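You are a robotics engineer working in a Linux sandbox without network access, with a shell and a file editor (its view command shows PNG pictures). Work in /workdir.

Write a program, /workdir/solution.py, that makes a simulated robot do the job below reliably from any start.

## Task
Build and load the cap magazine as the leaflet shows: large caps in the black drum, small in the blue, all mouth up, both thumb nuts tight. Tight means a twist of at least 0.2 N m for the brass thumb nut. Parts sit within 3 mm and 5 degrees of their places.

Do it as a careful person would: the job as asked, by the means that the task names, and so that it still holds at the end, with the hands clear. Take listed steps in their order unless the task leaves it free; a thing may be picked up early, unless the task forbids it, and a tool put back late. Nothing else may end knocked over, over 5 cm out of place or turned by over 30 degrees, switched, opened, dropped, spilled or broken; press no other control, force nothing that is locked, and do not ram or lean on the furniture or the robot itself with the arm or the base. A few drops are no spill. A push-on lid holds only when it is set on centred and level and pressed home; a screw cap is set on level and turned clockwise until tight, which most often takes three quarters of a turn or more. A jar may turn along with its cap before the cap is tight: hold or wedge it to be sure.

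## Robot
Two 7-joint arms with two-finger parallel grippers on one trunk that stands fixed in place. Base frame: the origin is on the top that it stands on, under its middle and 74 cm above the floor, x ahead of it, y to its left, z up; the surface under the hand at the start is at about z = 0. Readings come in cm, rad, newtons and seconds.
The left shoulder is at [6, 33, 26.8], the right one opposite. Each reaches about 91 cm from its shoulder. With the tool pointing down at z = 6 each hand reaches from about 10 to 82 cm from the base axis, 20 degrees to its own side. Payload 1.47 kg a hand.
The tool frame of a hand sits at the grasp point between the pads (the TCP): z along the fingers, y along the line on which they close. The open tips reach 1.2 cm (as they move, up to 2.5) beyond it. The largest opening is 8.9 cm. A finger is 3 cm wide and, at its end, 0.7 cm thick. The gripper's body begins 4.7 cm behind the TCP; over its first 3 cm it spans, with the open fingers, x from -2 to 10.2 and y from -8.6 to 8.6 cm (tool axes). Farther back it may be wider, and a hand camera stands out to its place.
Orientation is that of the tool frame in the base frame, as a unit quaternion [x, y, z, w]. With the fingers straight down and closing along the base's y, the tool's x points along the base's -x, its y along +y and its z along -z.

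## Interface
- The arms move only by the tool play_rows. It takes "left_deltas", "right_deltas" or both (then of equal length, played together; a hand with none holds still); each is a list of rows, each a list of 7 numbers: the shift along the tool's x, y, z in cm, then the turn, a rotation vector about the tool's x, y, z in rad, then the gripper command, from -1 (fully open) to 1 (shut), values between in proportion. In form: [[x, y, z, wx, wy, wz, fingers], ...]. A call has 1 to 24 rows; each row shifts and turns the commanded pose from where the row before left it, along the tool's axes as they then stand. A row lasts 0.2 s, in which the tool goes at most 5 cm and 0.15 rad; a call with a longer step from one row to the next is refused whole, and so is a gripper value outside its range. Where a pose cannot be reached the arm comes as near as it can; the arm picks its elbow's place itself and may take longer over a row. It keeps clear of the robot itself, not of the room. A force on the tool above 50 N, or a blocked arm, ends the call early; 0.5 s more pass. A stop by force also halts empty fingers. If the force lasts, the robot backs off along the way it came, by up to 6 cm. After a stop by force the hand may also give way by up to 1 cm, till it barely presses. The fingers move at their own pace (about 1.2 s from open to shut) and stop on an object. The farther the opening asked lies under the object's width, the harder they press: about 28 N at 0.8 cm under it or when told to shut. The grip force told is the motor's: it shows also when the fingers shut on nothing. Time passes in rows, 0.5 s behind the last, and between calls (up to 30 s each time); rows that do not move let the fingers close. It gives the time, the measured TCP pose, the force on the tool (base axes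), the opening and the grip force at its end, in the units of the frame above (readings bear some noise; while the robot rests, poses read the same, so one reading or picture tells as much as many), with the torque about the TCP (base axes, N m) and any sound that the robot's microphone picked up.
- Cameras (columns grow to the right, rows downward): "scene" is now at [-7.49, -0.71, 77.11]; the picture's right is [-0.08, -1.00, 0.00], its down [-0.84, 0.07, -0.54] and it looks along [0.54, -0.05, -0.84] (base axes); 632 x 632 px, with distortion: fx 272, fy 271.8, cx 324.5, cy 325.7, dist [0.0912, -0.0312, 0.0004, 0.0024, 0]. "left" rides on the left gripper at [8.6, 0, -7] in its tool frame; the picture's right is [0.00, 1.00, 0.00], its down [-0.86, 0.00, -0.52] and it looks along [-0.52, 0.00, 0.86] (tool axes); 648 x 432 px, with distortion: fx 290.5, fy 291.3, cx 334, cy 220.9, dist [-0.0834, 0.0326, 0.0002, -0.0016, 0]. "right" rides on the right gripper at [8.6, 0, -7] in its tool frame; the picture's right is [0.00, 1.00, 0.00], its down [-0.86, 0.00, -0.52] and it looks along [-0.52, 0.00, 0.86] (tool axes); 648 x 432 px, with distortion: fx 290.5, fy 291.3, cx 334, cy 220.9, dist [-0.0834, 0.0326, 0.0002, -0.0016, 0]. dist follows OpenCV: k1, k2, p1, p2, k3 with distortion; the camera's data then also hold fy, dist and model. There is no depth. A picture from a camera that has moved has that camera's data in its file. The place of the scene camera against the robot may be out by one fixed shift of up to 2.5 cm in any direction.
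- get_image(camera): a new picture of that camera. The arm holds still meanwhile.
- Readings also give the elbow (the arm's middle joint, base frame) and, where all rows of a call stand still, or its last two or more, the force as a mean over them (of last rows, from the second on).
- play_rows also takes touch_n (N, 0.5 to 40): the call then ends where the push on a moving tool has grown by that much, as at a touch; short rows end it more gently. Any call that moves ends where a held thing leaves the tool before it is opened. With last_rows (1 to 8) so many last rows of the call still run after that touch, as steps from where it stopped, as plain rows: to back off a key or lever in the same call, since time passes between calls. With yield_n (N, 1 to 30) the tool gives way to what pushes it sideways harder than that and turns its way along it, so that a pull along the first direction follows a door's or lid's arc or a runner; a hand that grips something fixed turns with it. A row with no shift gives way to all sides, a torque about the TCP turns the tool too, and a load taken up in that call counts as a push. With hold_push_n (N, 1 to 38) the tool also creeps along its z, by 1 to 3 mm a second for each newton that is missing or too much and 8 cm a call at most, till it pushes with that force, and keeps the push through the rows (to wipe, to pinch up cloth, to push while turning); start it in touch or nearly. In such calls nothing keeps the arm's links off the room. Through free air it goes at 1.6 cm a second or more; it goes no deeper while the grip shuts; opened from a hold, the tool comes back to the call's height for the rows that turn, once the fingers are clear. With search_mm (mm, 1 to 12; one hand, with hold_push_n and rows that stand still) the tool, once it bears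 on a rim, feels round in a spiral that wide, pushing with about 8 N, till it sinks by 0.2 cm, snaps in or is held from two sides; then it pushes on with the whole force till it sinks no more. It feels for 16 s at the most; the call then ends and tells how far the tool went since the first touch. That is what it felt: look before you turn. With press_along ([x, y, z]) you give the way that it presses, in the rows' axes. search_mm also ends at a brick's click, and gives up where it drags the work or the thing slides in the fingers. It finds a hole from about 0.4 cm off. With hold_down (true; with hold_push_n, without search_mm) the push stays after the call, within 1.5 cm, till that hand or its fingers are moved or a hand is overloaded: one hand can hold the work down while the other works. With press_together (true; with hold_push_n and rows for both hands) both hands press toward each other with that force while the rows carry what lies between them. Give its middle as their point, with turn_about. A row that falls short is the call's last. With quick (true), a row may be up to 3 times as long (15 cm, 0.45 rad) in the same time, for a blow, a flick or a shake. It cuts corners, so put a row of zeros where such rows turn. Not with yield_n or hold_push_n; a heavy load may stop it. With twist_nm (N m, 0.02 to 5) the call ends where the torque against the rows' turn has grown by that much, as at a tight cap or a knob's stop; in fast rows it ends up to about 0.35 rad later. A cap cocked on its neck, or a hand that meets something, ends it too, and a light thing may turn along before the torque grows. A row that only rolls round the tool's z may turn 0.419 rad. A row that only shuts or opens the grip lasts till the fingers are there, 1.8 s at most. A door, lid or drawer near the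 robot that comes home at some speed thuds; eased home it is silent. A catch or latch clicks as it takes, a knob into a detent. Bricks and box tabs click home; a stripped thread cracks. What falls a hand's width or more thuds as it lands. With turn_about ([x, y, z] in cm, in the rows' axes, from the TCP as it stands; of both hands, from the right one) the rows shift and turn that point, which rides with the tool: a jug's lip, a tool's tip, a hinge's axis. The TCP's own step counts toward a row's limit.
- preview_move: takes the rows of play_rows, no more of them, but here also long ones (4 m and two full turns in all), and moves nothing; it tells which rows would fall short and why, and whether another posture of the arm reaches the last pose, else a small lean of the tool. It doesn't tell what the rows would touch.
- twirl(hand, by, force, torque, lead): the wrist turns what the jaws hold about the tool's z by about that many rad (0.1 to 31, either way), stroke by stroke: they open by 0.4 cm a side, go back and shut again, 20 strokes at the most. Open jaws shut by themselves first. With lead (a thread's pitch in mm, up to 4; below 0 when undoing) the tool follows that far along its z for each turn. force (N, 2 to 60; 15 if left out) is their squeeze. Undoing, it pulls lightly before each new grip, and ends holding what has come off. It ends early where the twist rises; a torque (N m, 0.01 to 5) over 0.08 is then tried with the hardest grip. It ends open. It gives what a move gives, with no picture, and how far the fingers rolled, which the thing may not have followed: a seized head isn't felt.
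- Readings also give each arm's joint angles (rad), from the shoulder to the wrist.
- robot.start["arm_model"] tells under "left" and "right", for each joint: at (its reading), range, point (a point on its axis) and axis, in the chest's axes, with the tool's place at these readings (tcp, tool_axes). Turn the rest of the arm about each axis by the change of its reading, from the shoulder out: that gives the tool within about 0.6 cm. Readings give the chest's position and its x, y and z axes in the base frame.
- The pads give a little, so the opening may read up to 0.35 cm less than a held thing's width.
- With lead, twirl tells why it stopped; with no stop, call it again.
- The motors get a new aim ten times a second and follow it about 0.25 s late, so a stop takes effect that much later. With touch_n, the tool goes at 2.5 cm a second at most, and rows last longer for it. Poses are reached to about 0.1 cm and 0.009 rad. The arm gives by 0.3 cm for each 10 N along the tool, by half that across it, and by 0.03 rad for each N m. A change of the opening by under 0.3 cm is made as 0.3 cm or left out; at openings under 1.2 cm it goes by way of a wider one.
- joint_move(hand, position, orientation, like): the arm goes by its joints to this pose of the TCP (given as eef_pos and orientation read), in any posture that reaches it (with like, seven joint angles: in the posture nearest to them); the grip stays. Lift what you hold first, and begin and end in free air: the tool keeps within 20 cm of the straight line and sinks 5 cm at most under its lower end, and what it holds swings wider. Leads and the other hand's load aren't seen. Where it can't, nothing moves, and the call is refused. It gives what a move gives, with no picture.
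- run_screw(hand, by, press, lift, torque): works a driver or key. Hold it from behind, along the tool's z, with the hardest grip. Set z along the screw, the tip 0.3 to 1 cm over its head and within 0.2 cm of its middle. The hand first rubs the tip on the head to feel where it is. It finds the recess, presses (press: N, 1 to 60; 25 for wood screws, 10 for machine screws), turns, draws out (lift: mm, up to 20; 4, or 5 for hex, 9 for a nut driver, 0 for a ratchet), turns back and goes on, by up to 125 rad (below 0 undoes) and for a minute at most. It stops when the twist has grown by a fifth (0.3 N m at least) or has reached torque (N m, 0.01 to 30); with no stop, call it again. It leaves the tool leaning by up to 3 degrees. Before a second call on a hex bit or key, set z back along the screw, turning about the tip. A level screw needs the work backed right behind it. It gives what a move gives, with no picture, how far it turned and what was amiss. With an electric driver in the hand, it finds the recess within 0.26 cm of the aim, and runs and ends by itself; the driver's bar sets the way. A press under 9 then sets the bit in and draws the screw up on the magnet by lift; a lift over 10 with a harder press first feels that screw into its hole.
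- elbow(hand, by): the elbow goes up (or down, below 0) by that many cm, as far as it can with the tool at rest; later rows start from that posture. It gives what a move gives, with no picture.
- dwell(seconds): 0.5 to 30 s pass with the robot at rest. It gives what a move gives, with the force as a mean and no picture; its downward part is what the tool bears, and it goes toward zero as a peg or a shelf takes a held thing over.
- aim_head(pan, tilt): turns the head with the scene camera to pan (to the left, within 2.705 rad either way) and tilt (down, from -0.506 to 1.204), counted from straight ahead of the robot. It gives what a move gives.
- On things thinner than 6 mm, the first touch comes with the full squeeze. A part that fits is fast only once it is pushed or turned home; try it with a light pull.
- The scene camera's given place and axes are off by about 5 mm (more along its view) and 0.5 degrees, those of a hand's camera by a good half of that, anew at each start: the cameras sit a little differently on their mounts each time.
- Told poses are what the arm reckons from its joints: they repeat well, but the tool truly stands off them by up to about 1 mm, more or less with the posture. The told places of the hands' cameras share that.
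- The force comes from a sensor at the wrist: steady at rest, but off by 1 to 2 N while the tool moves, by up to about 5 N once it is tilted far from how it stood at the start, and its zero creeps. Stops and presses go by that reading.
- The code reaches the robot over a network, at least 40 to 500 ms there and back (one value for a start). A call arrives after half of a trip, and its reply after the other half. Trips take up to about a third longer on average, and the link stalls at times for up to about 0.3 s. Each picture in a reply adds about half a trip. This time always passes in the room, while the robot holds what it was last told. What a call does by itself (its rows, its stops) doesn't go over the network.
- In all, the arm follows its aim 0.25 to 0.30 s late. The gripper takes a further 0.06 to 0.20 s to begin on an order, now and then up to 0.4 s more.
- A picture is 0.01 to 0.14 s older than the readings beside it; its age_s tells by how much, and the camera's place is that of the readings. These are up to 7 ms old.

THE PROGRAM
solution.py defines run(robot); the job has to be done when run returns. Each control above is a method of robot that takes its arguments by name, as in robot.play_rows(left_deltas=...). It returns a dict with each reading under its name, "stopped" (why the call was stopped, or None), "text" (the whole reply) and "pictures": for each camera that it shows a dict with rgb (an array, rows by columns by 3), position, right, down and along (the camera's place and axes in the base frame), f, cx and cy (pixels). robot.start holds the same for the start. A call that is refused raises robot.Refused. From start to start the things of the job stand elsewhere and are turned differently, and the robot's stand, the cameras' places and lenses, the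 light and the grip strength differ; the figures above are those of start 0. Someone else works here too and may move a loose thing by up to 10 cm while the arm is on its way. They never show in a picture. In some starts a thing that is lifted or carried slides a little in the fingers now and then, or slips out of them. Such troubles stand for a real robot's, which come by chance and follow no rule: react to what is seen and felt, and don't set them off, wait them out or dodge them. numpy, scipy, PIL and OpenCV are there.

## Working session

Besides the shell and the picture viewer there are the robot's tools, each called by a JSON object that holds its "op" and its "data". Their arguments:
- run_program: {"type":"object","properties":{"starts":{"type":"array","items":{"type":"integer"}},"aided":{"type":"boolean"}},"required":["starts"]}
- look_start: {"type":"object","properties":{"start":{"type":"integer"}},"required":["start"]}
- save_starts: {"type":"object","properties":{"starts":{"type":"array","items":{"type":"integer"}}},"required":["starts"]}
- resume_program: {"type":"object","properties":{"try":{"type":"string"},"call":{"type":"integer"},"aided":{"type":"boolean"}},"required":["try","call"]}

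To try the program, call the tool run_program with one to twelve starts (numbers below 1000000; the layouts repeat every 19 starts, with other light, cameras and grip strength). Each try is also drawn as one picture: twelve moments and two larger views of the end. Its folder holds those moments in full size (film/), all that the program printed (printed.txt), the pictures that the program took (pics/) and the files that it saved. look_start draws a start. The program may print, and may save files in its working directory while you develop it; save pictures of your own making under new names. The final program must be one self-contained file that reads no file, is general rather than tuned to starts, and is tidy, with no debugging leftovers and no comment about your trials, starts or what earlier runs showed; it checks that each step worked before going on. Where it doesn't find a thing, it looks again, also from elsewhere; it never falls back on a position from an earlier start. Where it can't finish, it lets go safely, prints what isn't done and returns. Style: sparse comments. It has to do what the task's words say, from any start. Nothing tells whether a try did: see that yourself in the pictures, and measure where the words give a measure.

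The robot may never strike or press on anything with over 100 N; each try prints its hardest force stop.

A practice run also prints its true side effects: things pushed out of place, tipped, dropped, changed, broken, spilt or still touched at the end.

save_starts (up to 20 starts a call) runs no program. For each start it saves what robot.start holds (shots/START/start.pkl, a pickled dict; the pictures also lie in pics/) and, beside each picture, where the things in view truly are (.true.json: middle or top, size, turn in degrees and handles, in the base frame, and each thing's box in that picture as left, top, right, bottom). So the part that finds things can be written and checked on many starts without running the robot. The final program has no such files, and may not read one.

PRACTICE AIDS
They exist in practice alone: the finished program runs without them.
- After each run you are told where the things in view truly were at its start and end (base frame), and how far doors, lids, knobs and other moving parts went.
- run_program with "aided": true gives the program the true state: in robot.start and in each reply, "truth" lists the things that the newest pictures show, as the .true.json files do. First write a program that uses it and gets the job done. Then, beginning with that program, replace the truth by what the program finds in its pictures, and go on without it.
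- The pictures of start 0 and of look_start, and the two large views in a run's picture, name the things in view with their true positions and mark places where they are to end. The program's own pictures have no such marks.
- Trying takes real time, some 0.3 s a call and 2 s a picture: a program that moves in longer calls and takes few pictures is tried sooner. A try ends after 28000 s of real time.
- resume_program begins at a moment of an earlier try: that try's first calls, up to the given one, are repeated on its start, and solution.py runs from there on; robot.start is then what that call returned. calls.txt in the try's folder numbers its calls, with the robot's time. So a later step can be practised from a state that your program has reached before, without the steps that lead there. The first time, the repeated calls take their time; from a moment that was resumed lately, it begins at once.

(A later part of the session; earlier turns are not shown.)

```bash
cd /workdir && cat src/h_survey.py src/i_handle.py
```

```text
# Getting to know the table.

class Surveyor(Mover):

    def fold_arms(self):
        for arm in self.arms:
            goal = self.folded(arm, 0.0)
            try:
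                arm.swing(goal)
            except Refusal:
                arm.slide(frame(place_of(goal)) @ hand_down(yaw_of(arm.pose)), 4.5)
                arm.swing(goal)

    def find_bench(self):
        for aim in (None, (0.0, 1.0), (0.5, 0.9), (-0.5, 0.9), (0.0, 0.7)):
            if aim:
                self.robot.aim_head(pan=aim[0], tilt=aim[1])
            view = View(self.robot.get_image(camera="scene")["pictures"]["scene"])
            view.grade()
            base = find_base(view)
            found = None if base is None else find_leaflet(view, base)
            if found:
                return Table(*found)
        raise Trouble("the base and the leaflet are not to be seen")

    def calibrate_cameras(self):
        """Looks at the base's screws with each hand from several sides; gives the views."""
        table, views, sights = self.table, [], []
        arms = sorted(self.arms, key=lambda a: -np.linalg.norm(SHOULDERS[a.side] - place_of(table.bench)))
        self.active = arms[1]
        for arm in arms:
            good = 0
            for roll, distance in ((2.2, 27), (0.0, 22), (-2.2, 30), (-1.1, 24), (1.1, 24), (0.0, 32)):
                view = self.view_of([arm], place_of(table.bench), distance, roll)
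                if view is None:
                    continue
                orange = ramp(view.colour[..., 0] - view.colour[..., 2], 0.3, 0.9)
                ways = np.vstack([slides(2.5, 0.05), (0, 0, 0.6, 0, 0, 0)])
                bench, score, _ = view.fit(table.bench, [BASE.body], ways, orange)
                screws = find_screws(view, bench) if score > 0.35 else []
                sights += [(arm.side, view, index, view.project(place)) for index, place in screws]
                views.append((arm, view))
                good += len(screws) > 2
                if screws:
                    table.bench = raised(bench, -bench[2, 3])
                if good == 3:
                    break
            if good < 2:
                raise Trouble(f"the {arm.side} camera does not see the base's screws")
        table.bench, fixes, error = calibrate(sights, table.bench)
        if error > 0.8:
            raise Trouble("the cameras do not agree on the base")
        for arm, view in views:
            arm.offset, arm.mount = fixes[arm.side]
            view.correct(arm.offset, arm.mount)
        return [view for _, view in views]

    def read_labels(self, views):
        """The sign of the base's y at the end that the blue label marks."""
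        blue = np.zeros(len(LABELS))
        for view, (index, label) in itertools.product(views, enumerate(LABELS)):
            pixels = view.project(carried(self.table.bench, label + box((-0.3, 0, 0.3), np.linspace(-1, 1, 7), (0,))))
            colour = view.sample(view.colour, pixels)
            blue[index] += ((colour[:, 2] - colour[:, 0] > 0.5) * view.sample(view.open, pixels)).sum()
        if blue.max() < 5:
            raise Trouble("the labels on the base are not to be seen")
        return np.sign(LABELS[blue.argmax(), 1])

    def view_of(self, arms, target, distance, roll=None):
        """A picture of a place from a distance, or None if no hand gets there."""
        try:
            arm, pose = self.lookout(arms, target, distance, roll)
            self.use(arm)
            arm.open(OPEN)
            self.go(arm, pose)
        except Trouble as trouble:
            self.troubles.append(str(trouble))
            return None
        return arm.look()

    def search(self, kinds, around, looks):
        """Looks over the parts of the table not seen yet, nearest first, until no thing of these kinds is missing."""
        table = self.table
        table.unseen &= beside(table.spots, table.furniture()) > 1.5
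        table.unseen &= clearance(np.insert(table.spots, 3, 0, axis=1)[:, None], np.vstack([MAST, COLUMNS])) > 1.5
        for _ in range(looks):
            if not table.missing(kinds) or not table.unseen.any():
                break
            spots = table.spots[table.unseen]
            crowd = (np.linalg.norm(spots[:, None] - spots, axis=-1) < 12).sum(1)
            first = spots[(np.linalg.norm((spots - around)[:, :2], axis=1) - 3 * np.sqrt(crowd)).argmin()]
            table.unseen &= np.linalg.norm(table.spots - first, axis=1) > 4
            view = self.view_of(self.arms, first, 33)
            if view:
                table.absorb(view)

    def locate(self, seat, near):
        """Looks from several sides for a drum or the cover, which may have fallen onto something or into its seat."""
        table, kind = self.table, seat.kind
        for _ in range(2):
            views = list(filter(None, (self.view_of([self.active], near, 25, roll) for roll in (-1.8, 0.0, 1.8))))
            if len(views) < 2:
                return
            for view in views:
                table.absorb(view)
            thing = find_leaning(views, kind, near)
            if thing.quality > 0.5 and apart(thing.pose, frame(near)) < 7:
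                break
            near = place_of(thing.pose) * (1, 1, 0)
        if thing.quality > 0.5:
            seat.filled = abs(thing.pose - seat.pose)[:3, 2:].max() < 0.25 and any(sits(view, seat) for view in views)
            table.loose = [other for other in table.loose if other.kind is not kind] + [thing] * (not seat.filled)

    def seek(self, seat):
        """Looks for the parts for a seat whose place is not known; tells whether any is to be had."""
        table, kind, near = self.table, seat.kind, place_of(self.active.pose) * (1, 1, 0)
        if kind.period and table.missing([kind]):
            self.locate(seat, near)
        base = place_of(table.bench)
        for target, distance, roll in ((near, 24, None), (base, 24, -1.6), (near, 30, 0.0), (base, 24, 1.6)):
            view = table.missing([kind]) and self.view_of([self.active], target, distance, roll)
            if view:
                table.absorb(view)
        self.search([kind], near, 4)
        if table.missing([kind]) and not table.like(kind):
            table.doubt(near, 200)
            self.search([kind], near, 24)
        return bool(table.like(kind)) or not table.missing([kind])

    def survey(self):
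        self.fold_arms()
        self.table = table = self.find_bench()
        views = self.calibrate_cameras()
        for view in views:
            table.absorb(view)
        self.search(LOOSE, carried(table.bench, [(-8, 0, 0)])[0], 14)
        table.lay_out(self.read_labels(views))
        for thing in table.loose:
            thing.disturbed = False


# Taking and setting down.

TILTS = (0.0, -0.2, 0.2, -0.4, 0.4, -0.55, 0.55, -0.7, 0.7, -0.85)
SPARE = 0.9
# On a lying part's footing: the grip from which a quarter turn stands it up.
STAND_UP = frame((0.55, 0, 0.1)) @ hand_down(0.0, -1.08) @ frame((PAD, 0, -tip_length(0)))


def grasps(floor, width, tilt, shift=0.0, bite=0.25):
    """Tool poses over the origin, one for each spin: the tips are lowest at floor, and bite higher at the origin."""
    offset = shift + np.sign(tilt) * max(0.0, PAD - bite / max(np.tan(abs(tilt)), 0.01))
    height = floor + (PAD - abs(offset)) * np.sin(abs(tilt))
    return frame(height * UP) @ hand_down(SPINS, tilt) @ frame((-offset, 0, -tip_length(width)))


def footing(kind, poses, level=0.0):
    """Level frames under the middle of a part, with x the way that it leans."""
    middles = carried(poses, [(0, 0, kind.height / 2)])[..., 0, :]
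    return frame(middles * (1, 1, 0) + level * UP) @ yawed(np.arctan2(poses[..., 1, 2], poses[..., 0, 2]))


def rescues(thing):
    """Ways to take a thing that can't go straight to its seat: cost, tool poses, width."""
    kind, rise = thing.kind, thing.pose[2, 2]
    if kind.period:
        for tilt in TILTS[:5]:
            poses = thing.pose @ grasps(kind.floor, kind.width, tilt)
            yield 5 + 4 * abs(tilt), poses[abs(poses[:, 2, 1]) < 0.15], kind.width
        return
    foot, middle = footing(kind, thing.pose, thing.bottom), thing.middle[2] - thing.bottom
    floors, turns = (max(0.15, middle - 0.8), middle - 0.3, middle + 0.25), [(slice(None), 0.0)]
    if abs(rise) < 0.5:
        yield 1, (foot @ STAND_UP)[None], kind.width
        floors, turns = floors[:2], [(sorted({k, 12 - k, 12 + k, -k % 24}), SPINS[k]) for k in (0, 6, 2, 4)]
    stances = [(0.0, shift) for shift in (0.0, -0.8, 0.8, -1.15, 1.15)] + [(tilt, 0.0) for tilt in TILTS[1:]]
    for floor, (spins, turn), (tilt, shift) in itertools.product(floors, turns, stances):
        width = kind.width * np.cos(turn) + kind.height * np.sin(turn)
        width += (rise > 0.5) * kind.height / 2 * np.sqrt(max(0.0, 1 - rise ** 2))
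        cost = 8 + 6 * floor + 2 * abs(tilt) + abs(shift) + np.sin(turn) + 3 * np.sin(2 * turn)
        poses = foot @ grasps(floor, width, tilt, shift, 0.9 if rise > 0.5 else 0.25)[spins]
        yield cost + 6 * (rise < -0.5 and -0.8 < tilt < 0.5), poses, width


def squeezed(kind, pose, width):
    """A part's pose in the tool frame once the pads have centred it and, by its sides, turned it into their plane."""
    middle, axis = Thing(kind, pose).middle, pose[:3, 2]
    normal = cross(axis, unit(axis * (1, 0, 1)))
    turn = unit(normal) * np.arcsin(min(1.0, abs(axis[1]))) * (abs(width - kind.width) < 0.2)
    return frame(middle * (1, 0, 1), turn) @ frame(-middle) @ pose


@dataclass(eq=False)
class Plan:
    cost: float
    arm: Arm
    grasp: np.ndarray
    width: float
    end: np.ndarray = None      # the thing's pose in its seat; without one it goes to a free spot


class Handler(Surveyor):

    def __init__(self, robot):
        super().__init__(robot)
        self.load = None        # what the hand holds, with its pose in the tool frame
        self.retreat = None     # where the hand came down from
        self.tried = []

    def effort(self, arm, thing, picks, width):
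        """What it costs to take a thing by each of these tool poses."""
        cost = self.strain(arm, picks, width + SPARE, self.obstacles(arm, thing), LIFT)
        for tried in self.tried:
            cost += 4 * (abs((picks - tried) * (2, 2, 2, 1)).max((1, 2)) < 0.8)
        return cost + 0.2 * self.travel(arm, raised(picks, LIFT))

    def plan_move(self, thing, goal, tilts, hover):
        """The easiest way to take a thing that stands on the table and put it at a goal, or None."""
        kind, best = thing.kind, None
        steps = np.arange(len(SPINS))
        fitting = (steps[:, None] - steps) % max(1, round(kind.period / SPINS[1])) == 0
        for tilt, arm in itertools.product(tilts, self.arms):
            if best and best.cost < 4 * abs(tilt):
                break
            holds = grasps(kind.floor, kind.width, tilt)
            picks, puts = thing.pose @ holds, goal @ holds
            take = self.effort(arm, thing, picks, kind.width) + 1.5 * (kind is COVER) * np.sin(SPINS) ** 2
            if np.isfinite(take).any():
                put = self.strain(arm, puts, kind.width + SPARE, self.obstacles(arm, thing), hover)
                roll = posture(arm.side, picks)[0][:, 6, None] - posture(arm.side, puts)[0][:, 6]
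                cost = np.where(fitting, take[:, None] + put + 0.35 * abs(roll) + 4 * abs(tilt), np.inf)
                i, j = np.unravel_index(cost.argmin(), cost.shape)
                if cost[i, j] < (best.cost if best else np.inf):
                    best = Plan(cost[i, j], arm, picks[i], kind.width, goal @ yawed(SPINS[j] - SPINS[i]))
        return best

    def plan_rescue(self, thing):
        best = None
        for (bias, picks, width), arm in itertools.product(rescues(thing), self.arms):
            if best is None or bias < best.cost:
                cost = bias + self.effort(arm, thing, picks, width)
                if cost.min() < (best.cost if best else np.inf):
                    best = Plan(cost.min(), arm, picks[cost.argmin()], width)
        return best

    def examine(self, arm, thing):
        """Looks at a thing from close by and gives it anew, measured finely."""
        view = arm.look()
        if thing.on_table or not thing.kind.period:
            thing.quality = 0.0
            self.table.absorb(view)
        found = min(self.table.like(thing.kind), key=lambda t: apart(t.pose, thing.pose), default=None)
        if found is not None and apart(found.pose, thing.pose) < 3:
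            guesses = (found, thing) if self.table.same_place(found, thing) else (found,)
            pose, score = max((refine(view, guess) for guess in guesses), key=lambda fit: fit[1])
            if score > found.kind.clear:
                found.pose, found.quality = pose, score
            if score > found.kind.clear or found.quality > 0 and not (found.upright and found.on_table):
                return found
            self.table.forget(found)
        self.table.forget(thing)
        raise Trouble(f"the {thing.kind.name} is not where it was")

    def approach(self, thing, plan, planner):
        """Brings a hand over a thing, ready to take it."""
        for _ in range(4):
            arm = plan.arm
            self.use(arm)
            arm.open(plan.width + SPARE)
            self.go(arm, raised(plan.grasp, LIFT))
            thing = self.examine(arm, thing)
            plan = planner(thing)
            if plan is None:
                break
            near = self.travel(arm, raised(plan.grasp, LIFT)) < (0.5 if plan.end is not None else 0.2)
            if plan.arm is arm and near and dot(arm.pose[:3, 2], plan.grasp[:3, 2]) > 0.95:
                return thing, plan
        raise Trouble(f"there is no way to take the {thing.kind.name}")

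    def pinch(self, arm, thing, grasp, width):
        """Comes down around a thing and closes the fingers; gives the height by which the hand stayed short."""
        kind = thing.kind
        arm.open(width + SPARE)
        tips = carried(grasp, box((-PAD, PAD), (0,), (tip_length(width),)))[:, 2].min()
        self.go(arm, raised(grasp, carried(thing.pose, kind.body)[:, 2].max() + 0.8 - tips))
        if not arm.reaches(grasp):
            raise Trouble(f"the {kind.name} is too near the robot")
        self.retreat, thing.disturbed = raised(grasp, LIFT + 0.8 * (not thing.on_table)), True
        short = arm.lower(grasp, 0.5, touch_n=5)
        if short > 0.5:
            raise Trouble(f"the fingers met something at the {kind.name}")
        arm.grip(min(kind.width, width) - SPARE)
        return short

    def steady(self, arm, cap, floor, yaw):
        """Pinches a cap crosswise to a grasp at this yaw and lets go again, which rights it if it leans."""
        width = cap.kind.width + 0.3
        spot = frame(place_of(cap.pose)) @ yawed(yaw)
        picks = np.concatenate([spot @ grasps(floor, width, tilt)[[6, 18]] for tilt in TILTS[:7]])
        cost = self.effort(arm, cap, picks, width) + 4 * abs(picks[:, 2, 0])
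        if np.isfinite(cost).any():
            self.pinch(arm, cap, picks[cost.argmin()], width)
            self.release(arm)

    def take(self, thing, plan, planner):
        try:
            thing, plan = self.approach(thing, plan, planner)
        finally:
            self.tried.append(plan.grasp)
        arm, kind = plan.arm, thing.kind
        if plan.end is not None and kind in CAPS and thing.disturbed:
            self.steady(arm, thing, kind.floor, yaw_of(plan.grasp))
        short = self.pinch(arm, thing, plan.grasp, plan.width)
        if not arm.holds or plan.end is not None and (short > 0.3 or abs(arm.width + 0.04 - kind.width) > 0.2):
            raise Trouble(f"the fingers did not close well on a {kind.name}")
        self.table.loose.remove(thing)
        self.load = Thing(kind, squeezed(kind, np.linalg.inv(arm.pose) @ thing.pose, arm.width))
        return plan

    def back_off(self, arm):
        retreat, self.retreat = self.retreat, None
        unhindered(arm.slide(raised(arm.pose, retreat[2, 3] - arm.pose[2, 3]), 1.5))

    def check_load(self, arm):
        if not arm.holds:
            raise Trouble(f"the {self.load.kind.name} has left the fingers")

    def lift(self, arm):
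        self.back_off(arm)
        self.check_load(arm)

    def carry(self, arm, goal):
        load = self.load
        self.go(arm, goal @ np.linalg.inv(load.pose), carried(load.pose, load.kind.shell))
        self.check_load(arm)
        self.retreat = arm.pose

    def release(self, arm):
        if arm.holds:
            arm.grip(arm.width + SPARE)
        self.load, self.retreat = None, raised(arm.pose, LIFT + 0.5)
        self.back_off(arm)

    def free_place(self, arm, tilt):
        """A pose on the table for the load with the tool at a tilt, or None; lying, it must be fit to be stood up."""
        kind, table = self.load.kind, self.table
        held = Thing(kind, hand_down(0.0, tilt) @ self.load.pose)
        rest = frame(-held.middle * (1, 1, 0) - held.bottom * UP) @ held.pose
        spots = table.spots[table.bare & (apart(frame(table.spots), table.bench) < 36)]
        spots = spots[beside(spots, table.obstacles()) > kind.solids[0][2] + 2]
        ends = (frame(spots)[:, None] @ yawed(SPINS) @ rest).reshape(-1, 4, 4)
        tools, onward = ends @ np.linalg.inv(self.load.pose), footing(kind, ends) @ STAND_UP
        lying = abs(rest[2, 2]) < 0.5
        cost = 0.3 * self.travel(arm, tools) + 0.05 * apart(ends, table.bench)
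        cost[posture(arm.side, tools)[1] < 0] = np.inf
        if lying:
            cost += 9 * (np.max([posture(side, onward)[1] for side in SHOULDERS], axis=0) < 0.4)
        for tried in self.tried:
            cost += 2 * (apart(ends, tried) < 3)
        best = np.argsort(cost)[:500]
        room = beside(carried(ends[best], kind.shell[::3]), table.obstacles()).min(-1, initial=99)
        cost = cost[best] + self.strain(arm, tools[best], arm.width + SPARE, self.obstacles(arm), LIFT)
        cost += np.where(room > 1, 6 / np.maximum(room, 1), np.inf)
        if lying:
            cost += np.min([np.minimum(12, self.strain(hand, onward[best], 4.0, self.obstacles(hand), LIFT)
                                       + 2 * (hand is not arm)) for hand in self.arms], axis=0)
        return ends[best[cost.argmin()]] if np.isfinite(cost).any() else None

    def set_down(self, arm):
        """Puts the load on a free spot of the table: upright if the grip allows that, or else lying."""
        x, y, z = self.load.pose[:3, 2]
        upright, present = np.arctan2(-x, -z), np.arcsin(-arm.pose[2, 0])
        tilts = (upright, wrap(upright + np.pi / 2, np.pi), present) if abs(y) < 0.2 else (present,)
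        places = (self.free_place(arm, tilt) for tilt in tilts if abs(tilt) < 1.2)
        end = next((place for place in places if place is not None), None)
        if end is None:
            raise Trouble(f"there is no room for the {self.load.kind.name}")
        self.carry(arm, raised(end, LIFT))
        goal = end @ np.linalg.inv(self.load.pose)
        if not arm.slide(raised(goal, 1.6), 1.0, touch_n=4):
            arm.lower(raised(goal, -0.3), 0.25, touch_n=3)
        self.table.loose.append(Thing(self.load.kind, end, 0.0))
        self.release(arm)
        self.table.absorb(arm.look())

    def tidy(self):
        """After a mishap: gets the hand clear, and puts down what it still holds."""
        arm = self.active
        if self.load and not arm.holds:
            self.load = None
            self.table.doubt(place_of(arm.pose), 14)
        if arm.holds and not self.load:
            arm.grip(arm.width + SPARE)
        if self.retreat is not None:
            self.back_off(arm)
        if self.load:
            self.set_down(arm)
```

```bash
cd /workdir && cat src/j_job.py src/z_dev.py; cat tmp/drop_body.py
```

```text
# The job.

TWIST, THREAD_MM = 0.3, 1.25


class Assembler(Handler):

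    @staticmethod
    def hover(seat):
        """The height of a part's foot over the table before it is lowered into its seat."""
        return max(seat.mouth, POST_TOP) + 0.8

    @staticmethod
    def depth(seat, floor):
        """How far down a part's foot is brought, with the finger tips floor over that."""
        return max(seat.pose[2, 3], seat.mouth + 0.1 - floor) if seat.kind in CAPS else seat.pose[2, 3] - 0.1

    @staticmethod
    def perched(pose, seat):
        """Whether a part in this pose is a nut on the tip of its stud."""
        return seat.kind is NUT and apart(pose, seat.pose) < 0.5 and pose[2, 3] > NUT_FOOT

    def plan(self, thing, seat):
        depth = self.depth(seat, seat.kind.floor - 0.1)
        plan = None
        if thing.kind is seat.kind and thing.upright and (thing.on_table or self.perched(thing.pose, seat)):
            plan = self.plan_move(thing, raised(seat.pose, depth - seat.pose[2, 3]),
                                  TILTS[:1] if seat.kind is NUT else TILTS, self.hover(seat) - depth)
        return plan or self.plan_rescue(thing)

    def choose(self, seat):
        """A part for a seat and its plan: strays on the magazine first, then the near and easy, then what hems in."""
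        parts = sorted(self.table.like(seat.kind), key=lambda t: (t.on_table, apart(t.pose, self.active.pose)))
        options = []
        for thing in parts:
            plan = self.plan(thing, seat)
            if plan and plan.cost < (2.5 if thing.on_table else 22):
                return thing, plan
            options += [(thing, plan)] * (plan is not None)
        if options:
            return min(options, key=lambda option: option[1].cost)
        for reach, thing, other in itertools.product((1.5, 3.5), parts, self.table.loose):
            if other.kind not in (HOLDER, seat.kind) and beside(thing.middle, prisms_of(other.kind, other.pose)) < reach:
                plan = self.plan(other, seat)
                if plan:
                    return other, plan
        raise Trouble(f"there is no way to take a {seat.kind.name}")

    def push_home(self, arm, seat, end):
        """Lowers the load into its seat, feeling for the way in if it meets a rim."""
        load, kind = self.load, seat.kind
        load.pose = np.linalg.inv(arm.pose) @ fit_held(arm.look(), kind, arm.pose @ load.pose)
        floor = carried(np.linalg.inv(load.pose), box((-PAD, PAD), (0,), (tip_length(kind.width),)))[:, 2].min()
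        level = raised(end, -end[2, 3]) @ np.linalg.inv(load.pose)
        inside = seat.pose[2, 3] + 0.3 if kind.period else seat.mouth - 0.17
        arm.lower(raised(level, seat.mouth + 0.35), 1.0, touch_n=5)
        arm.lower(raised(level, self.depth(seat, floor)), 0.25, touch_n=5)
        for _ in range(1 + (kind in DRUMS)):
            self.check_load(arm)
            if (arm.pose @ load.pose)[2, 3] > inside:
                arm.feel(4, 8)
        self.check_load(arm)
        if (arm.pose @ load.pose)[2, 3] > inside:
            raise Trouble(f"the {kind.name} does not go into its place")

    def twirl(self, arm, seat, way):
        """Turns a nut on (1) or off (-1) until something stops it; gives the reason."""
        lowest = NUT.floor + tip_length(NUT.width)
        for _ in range(7):
            stopped = arm.call("twirl", hand=arm.side, by=31 * way, force=15, torque=TWIST if way > 0 else 1.0,
                               lead=THREAD_MM * way)
            arm.opening = arm.width if arm.width > NUT.width + 0.3 else NUT.width - SPARE
            if stopped:
                return stopped
            height = max(lowest, arm.pose[2, 3] - NUT_FOOT)
            arm.slide(raised(frame(place_of(seat.pose)), height) @ hand_down(yaw_of(arm.pose)))
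        return ""

    def tighten(self, arm, seat):
        if "twist" not in self.twirl(arm, seat, 1) or (arm.pose @ self.load.pose)[2, 3] > NUT_FOOT + 0.45:
            self.twirl(arm, seat, -1)
            raise Trouble("the thumb nut does not run down its stud")

    def confirm(self, seats, view=None):
        """Looks, if need be from several sides, whether the parts are in their seats; empties those that fail."""
        middle = np.mean([place_of(seat.pose) for seat in seats], axis=0)
        for roll in (None, -1.6, 1.6):
            if view is None:
                arm, pose = self.lookout([self.active], middle, 20, roll)
                self.go(arm, pose)
                view = arm.look()
            seats, view = [seat for seat in seats if not sits(view, seat)], None
            if not seats:
                return True
        for seat in seats:
            seat.filled = False
            if not seat.kind.period:
                self.table.loose.append(Thing(seat.kind, raised(seat.pose, 0.3), 0.0))
        return False

    def advance(self, seat):
        """Takes a part for a seat and mounts it, or lays it ready for that."""
        plan = self.take(*self.choose(seat), lambda thing: self.plan(thing, seat))
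        arm = plan.arm
        if plan.end is None:
            self.lift(arm)
            self.set_down(arm)
            return
        if not self.perched(arm.pose @ self.load.pose, seat):
            self.lift(arm)
            self.carry(arm, raised(plan.end, self.hover(seat) - plan.end[2, 3]))
        self.push_home(arm, seat, plan.end)
        if seat.kind is NUT:
            self.tighten(arm, seat)
        seat.filled = True
        self.release(arm)
        view = arm.look()
        if seat.kind in CAPS and not sits(view, seat):
            self.steady(arm, seat, seat.mouth + 0.15 - seat.pose[2, 3], yaw_of(arm.pose))
            view = arm.look()
        self.confirm([seat], view)

    def fill(self, seat):
        self.tried = []
        for _ in range(18):
            try:
                self.tidy()
                if seat.filled or not self.seek(seat):
                    break
                if not seat.filled:
                    self.advance(seat)
            except Trouble as trouble:
                self.troubles.append(str(trouble))
        return seat.filled

    def build(self, seats):
        """Fills seats in their order and makes sure of them."""
        for _ in range(3):
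            if not all(self.fill(seat) for seat in seats):
                return False
            if self.confirm([seat for seat in seats if not seat.kind.period]):
                return True
        return False

    def work(self):
        self.survey()
        seats = self.table.seats
        under_cover = [seat.kind for seat in seats].index(COVER)
        return self.build(seats[:under_cover]) and self.build(seats[under_cover:])

    def withdraw(self):
        if self.active is not None:
            for step in (self.tidy, self.tidy, self.park):
                try:
                    step()
                except Trouble as trouble:
                    self.troubles.append(str(trouble))

    def report(self):
        seats = self.table.seats if self.table else []
        empty = [seat.kind.name for seat in seats if not seat.filled]
        if seats and not empty:
            print("The magazine is built and loaded, and both thumb nuts are tight.")
        else:
            print(f"Not mounted: {', '.join(empty) or 'all parts'}. Last trouble: {', '.join(self.troubles[-1:])}.")


def run(robot):
    job = Assembler(robot)
    try:
        job.work()
    except Trouble as trouble:
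        job.troubles.append(str(trouble))
    finally:
        job.withdraw()
        job.report()

# ---------------- development harness (not part of the final program) ----------------
import pickle, time, traceback, os
LOG = open('log.txt', 'w')
def log(*a):
    print(*a, file=LOG, flush=True)
np.set_printoptions(precision=2, suppress=True, linewidth=200)
def ps(T):
    return f"{place_of(T)} yaw {np.degrees(yaw_of(T)):.1f} tilt {np.degrees(np.arccos(np.clip(abs(T[2,2]),0,1))):.1f}"
class Proxy:
    def __init__(s, r):
        s.r = r; s.start = r.start; s.Refused = r.Refused; s.n = 0; s.truth = None; s.t = 0; s.last = None; s.t0 = time.time()
    def __getattr__(s, name):
        def f(**kw):
            s.n += 1
            try:
                out = getattr(s.r, name)(**kw)
            except s.Refused as e:
                log(f'[{s.n}] {name} REFUSED {e}'); raise
            h = kw.get('hand') or ('left' if 'left_deltas' in kw else 'right' if 'right_deltas' in kw else None)
            opts = {k: v for k, v in kw.items() if 'deltas' not in k and k not in ('press_along', 'hand', 'position', 'orientation', 'like')}
            s.t = out.get('time_s', s.t)
            if name == 'get_image':
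                s.truth = out.get('truth'); s.last = out['pictures']
                log(f'[{s.n}] picture {kw["camera"]}')
            elif name == 'preview_move':
                log(f'[{s.n}] preview', out['text'][:200].replace('\n', ' '))
            elif h:
                T = frame(out[h + '_eef_pos'], Rotation.from_quat(out[h + '_orientation']).as_rotvec())
                extra = {k: v for k, v in out.items() if not k.startswith(('left_', 'right_', 'chest', 'head', 'time_s', 'text', 'pictures', 'truth', 'stopped')) and 'joints allow' not in k}
                log(f"[{s.n}] t={s.t} {name} {h[0]} n={len(kw.get(h + '_deltas', []))} {opts or ''} {ps(T)} w={out[h + '_width']} gf={out[h + '_gripper_force']} F={out[h + '_ft_force']} q={np.array(out[h + '_joint angles']).round(1).tolist()} {('STOP ' + out['stopped']) if out['stopped'] else ''} {extra or ''}")
            return out
        return f
NAMES = {'large weld cap': LARGE_CAP, 'small weld cap': SMALL_CAP, 'brass thumb nut': NUT, 'black drum': BLACK_DRUM, 'blue drum': BLUE_DRUM, 'clear cover': COVER, 'large cap holder': HOLDER, 'small cap holder': HOLDER}
JOB = None
def true_of(kind, pose):
    R = JOB.robot
    c = carried(pose, [(0, 0, kind.height / 2)])[0]
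    L = [t for t in (R.truth or []) if NAMES.get(t['name']) is kind or (kind in CAPS and NAMES.get(t['name']) in CAPS)]
    if not L: return 'no truth'
    t = min(L, key=lambda t: np.linalg.norm(np.array(t['centre']) - c))
    dy = np.degrees(wrap(np.radians(t['yaw'] - 90) - yaw_of(pose), kind.period)) if kind.period else 0
    return f"TRUE {t['name']} d={np.array(t['centre']) - c} dyaw {dy:.1f} tilt {t['tilt']}"
def traced(owner, name, after=None, before=None):
    f = owner[name] if isinstance(owner, dict) else getattr(owner, name)
    def g(*a, **k):
        if before: before(*a, **k)
        try:
            r = f(*a, **k)
        except Trouble as e:
            if not getattr(e, 'told', 0): log(f'  TROUBLE in {name}: {e}'); e.told = 1
            raise
        if after: after(r, *a, **k)
        return r
    if isinstance(owner, dict): owner[name] = g
    else: setattr(owner, name, g)
STATES = {}
def keep(r, arm):
    tb = JOB.table
    STATES[JOB.robot.n] = dict(side=arm.side, mount=arm.mount, offset=arm.offset, pose=arm.pose, width=arm.width, opening=arm.opening, truth=JOB.robot.truth, bench=tb.bench, leaflet=tb.leaflet,
        bare=np.packbits(tb.bare), spots=tb.spots[[0, -1]], seats=[(t.kind.name, t.pose, t.mouth, t.filled) for t in tb.seats],
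        loose=[(t.kind.name, t.pose, t.quality) for t in tb.loose], mounted=[(t.kind.name, t.pose) for t in tb.mounted], load=JOB.load and (JOB.load.kind.name, JOB.load.pose))
    if KEEP: pickle.dump(STATES, open('states.pkl', 'wb'))
KEEP = True
traced(Arm, 'look', keep)
traced(globals(), 'calibrate', lambda r, sights, b: log('  calibrate', len(sights), ps(r[0]), {h: (place_of(o), place_of(m), np.degrees(turn_of(m))) for h, (o, m) in r[1].items()}, 'rms', round(r[2], 2)))
def show_table(r=None, *a):
    tb = JOB.table
    log('  leaflet', ps(tb.leaflet))
    for t in tb.loose: log('   ', t.kind.name, ps(t.pose), round(t.quality, 2))
traced(Table, 'absorb', lambda r, tb, v: log('  absorb:', [sum(t.kind is k for t in tb.loose) for k in LOOSE], 'odd', [(t.kind.name, t.middle.round(1).tolist(), round(float(t.pose[2, 2]), 1), round(t.quality, 2)) for t in tb.loose if not (t.upright and t.on_table)], 'unseen', tb.unseen.sum()))
traced(Surveyor, 'survey', show_table)
def attach(job):
    global JOB
    JOB = job
    return job
traced(Handler, 'examine', lambda r, j, arm, th: log('  examine', r.kind.name, ps(r.pose), round(r.quality, 2), 'moved', round(float(apart(r.pose, th.pose)), 2), true_of(r.kind, r.pose)))
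traced(Assembler, 'plan', lambda r, j, th, seat: log('  plan', th.kind.name, th.middle, r and (r.arm.side, round(r.cost, 2), ps(r.grasp), 'RESCUE w %.2f' % r.width if r.end is None else '')))
traced(globals(), 'fit_held', lambda r, v, k, pose: log('  held', k.name, 'fit shift', place_of(r) - place_of(pose), round(np.degrees(wrap(yaw_of(r) - yaw_of(pose))), 1), true_of(k, pose)))
traced(Assembler, 'confirm', lambda r, j, seats, view=None: log('  confirm', r, [true_of(s.kind, s.pose) for s in seats[:1]], [t['tilt'] for t in j.robot.truth or [] if len(seats) > 1]))
traced(Handler, 'steady', lambda r, j, arm, cap, *a: log('  steadied', true_of(cap.kind, cap.pose)))
traced(Handler, 'free_place', lambda r, j, arm, turn: log('  free place', turn, r is not None and ps(r)))
traced(globals(), 'find_leaning', lambda r, v, k, near: log('  leaning', k.name, ps(r.pose), round(r.quality, 2), true_of(k, r.pose)))
traced(Assembler, 'fill', before=lambda j, seat: seat.filled or log('=== fill', seat.kind.name, ps(seat.pose)))
for _n in ('go', 'take', 'tidy', 'advance', 'seek', 'lookout'): traced(Assembler, _n)
def restore(job, blob):
    import base64, zlib
    d = pickle.loads(zlib.decompress(base64.b64decode(blob)))
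    kinds = {k.name: k for k in LOOSE}
    tb = job.table = Table(d['bench'], d['bench'] @ d['leaflet'])
    tb.bare[:] = (tb.spots[:, 0] > 15) & (tb.spots[:, 0] < 75) & (abs(tb.spots[:, 1]) < 35); tb.unseen[:] = False
    tb.loose = [Thing(kinds[k], p, q) for k, p, q in d['loose']]
    tb.seats = [Seat(kinds[k], p, mouth=m, filled=f) for k, p, m, f in d['seats']]
    for arm in job.arms:
        arm.offset, arm.mount = d['fix'][arm.side]; arm.opening = arm.width
        if arm.side == d['side']: job.active = arm; arm.opening = d.get('opening', arm.width)
    job.load = d['load'] and Thing(kinds[d['load'][0]], d['load'][1])
def harness(robot, body, blob=None):
    P = Proxy(robot)
    if blob:
        import base64, zlib
        P.start = dict(robot.start, arm_model=pickle.loads(zlib.decompress(base64.b64decode(blob)))['arm_model'])
    job = attach(Assembler(P))
    try:
        if blob: restore(job, blob)
        body(job)
    except Exception:
        log(traceback.format_exc()); print(traceback.format_exc()[-600:])
    job.withdraw()
    job.report()
    print('t', P.t, 'troubles', [t[:60] for t in job.troubles][:12])
def run(robot):
    harness(robot, lambda job: job.work())
def with_drops(job, script):
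    """script: {kind: [(dx,dy,dz), ...]} in bench axes; drops the load there in place of mounting it"""
    push = job.push_home
    def hook(arm, seat, end):
        if not script.get(seat.kind) or (arm.pose @ job.load.pose)[2, 3] < job.hover(seat) - 0.4:
            return push(arm, seat, end)
        off = job.table.bench[:3, :3] @ script[seat.kind].pop(0)
        if np.linalg.norm(off) > 0: arm.slide(frame(off) @ arm.pose, 2.0)
        arm.grip(arm.width + 1.6); arm.follow(np.array([arm.pose] * 4)); job.retreat = arm.pose
        arm.call('get_image', camera=arm.side) if False else None
        log('  DROPPING', seat.kind.name, off); job.load = None; job.table.doubt(place_of(arm.pose), 14)
        raise Trouble('scripted drop')
    job.push_home = hook
def torque_curve(job, seat):
    arm = job.active
    pose = raised(frame(place_of(seat.pose)), 3.2) @ hand_down(yaw_of(arm.pose))
    pose = min((pose @ yawed(a) for a in SPINS), key=lambda p: abs(posture(arm.side, p)[0][6]))
    arm.open(4.0); job.go(arm, raised(pose, 4.5)); arm.lower(pose, 0.5, touch_n=5); arm.grip(0.0)
    def show(tag): log('   ', tag, 'yaw %.1f' % np.degrees(yaw_of(arm.pose)), 'torque', arm.readings[arm.side + '_wrist_torque'], 'gf', arm.readings[arm.side + '_gripper_force'])
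    show('gripped')
    for i in range(8):
        arm.call('play_rows', **{arm.side + '_deltas': [[0, 0, 0, 0, 0, 0.012, 1]]}); show('tighten')
        if abs(arm.readings[arm.side + '_wrist_torque'][2]) > 0.3: break
    for i in range(22):
        arm.call('play_rows', **{arm.side + '_deltas': [[0, 0, 0, 0, 0, -0.015 if i < 12 else -0.06, 1]]}); show('undo')
    arm.grip(4.0); job.retreat = raised(arm.pose, 5); job.back_off(arm)
```

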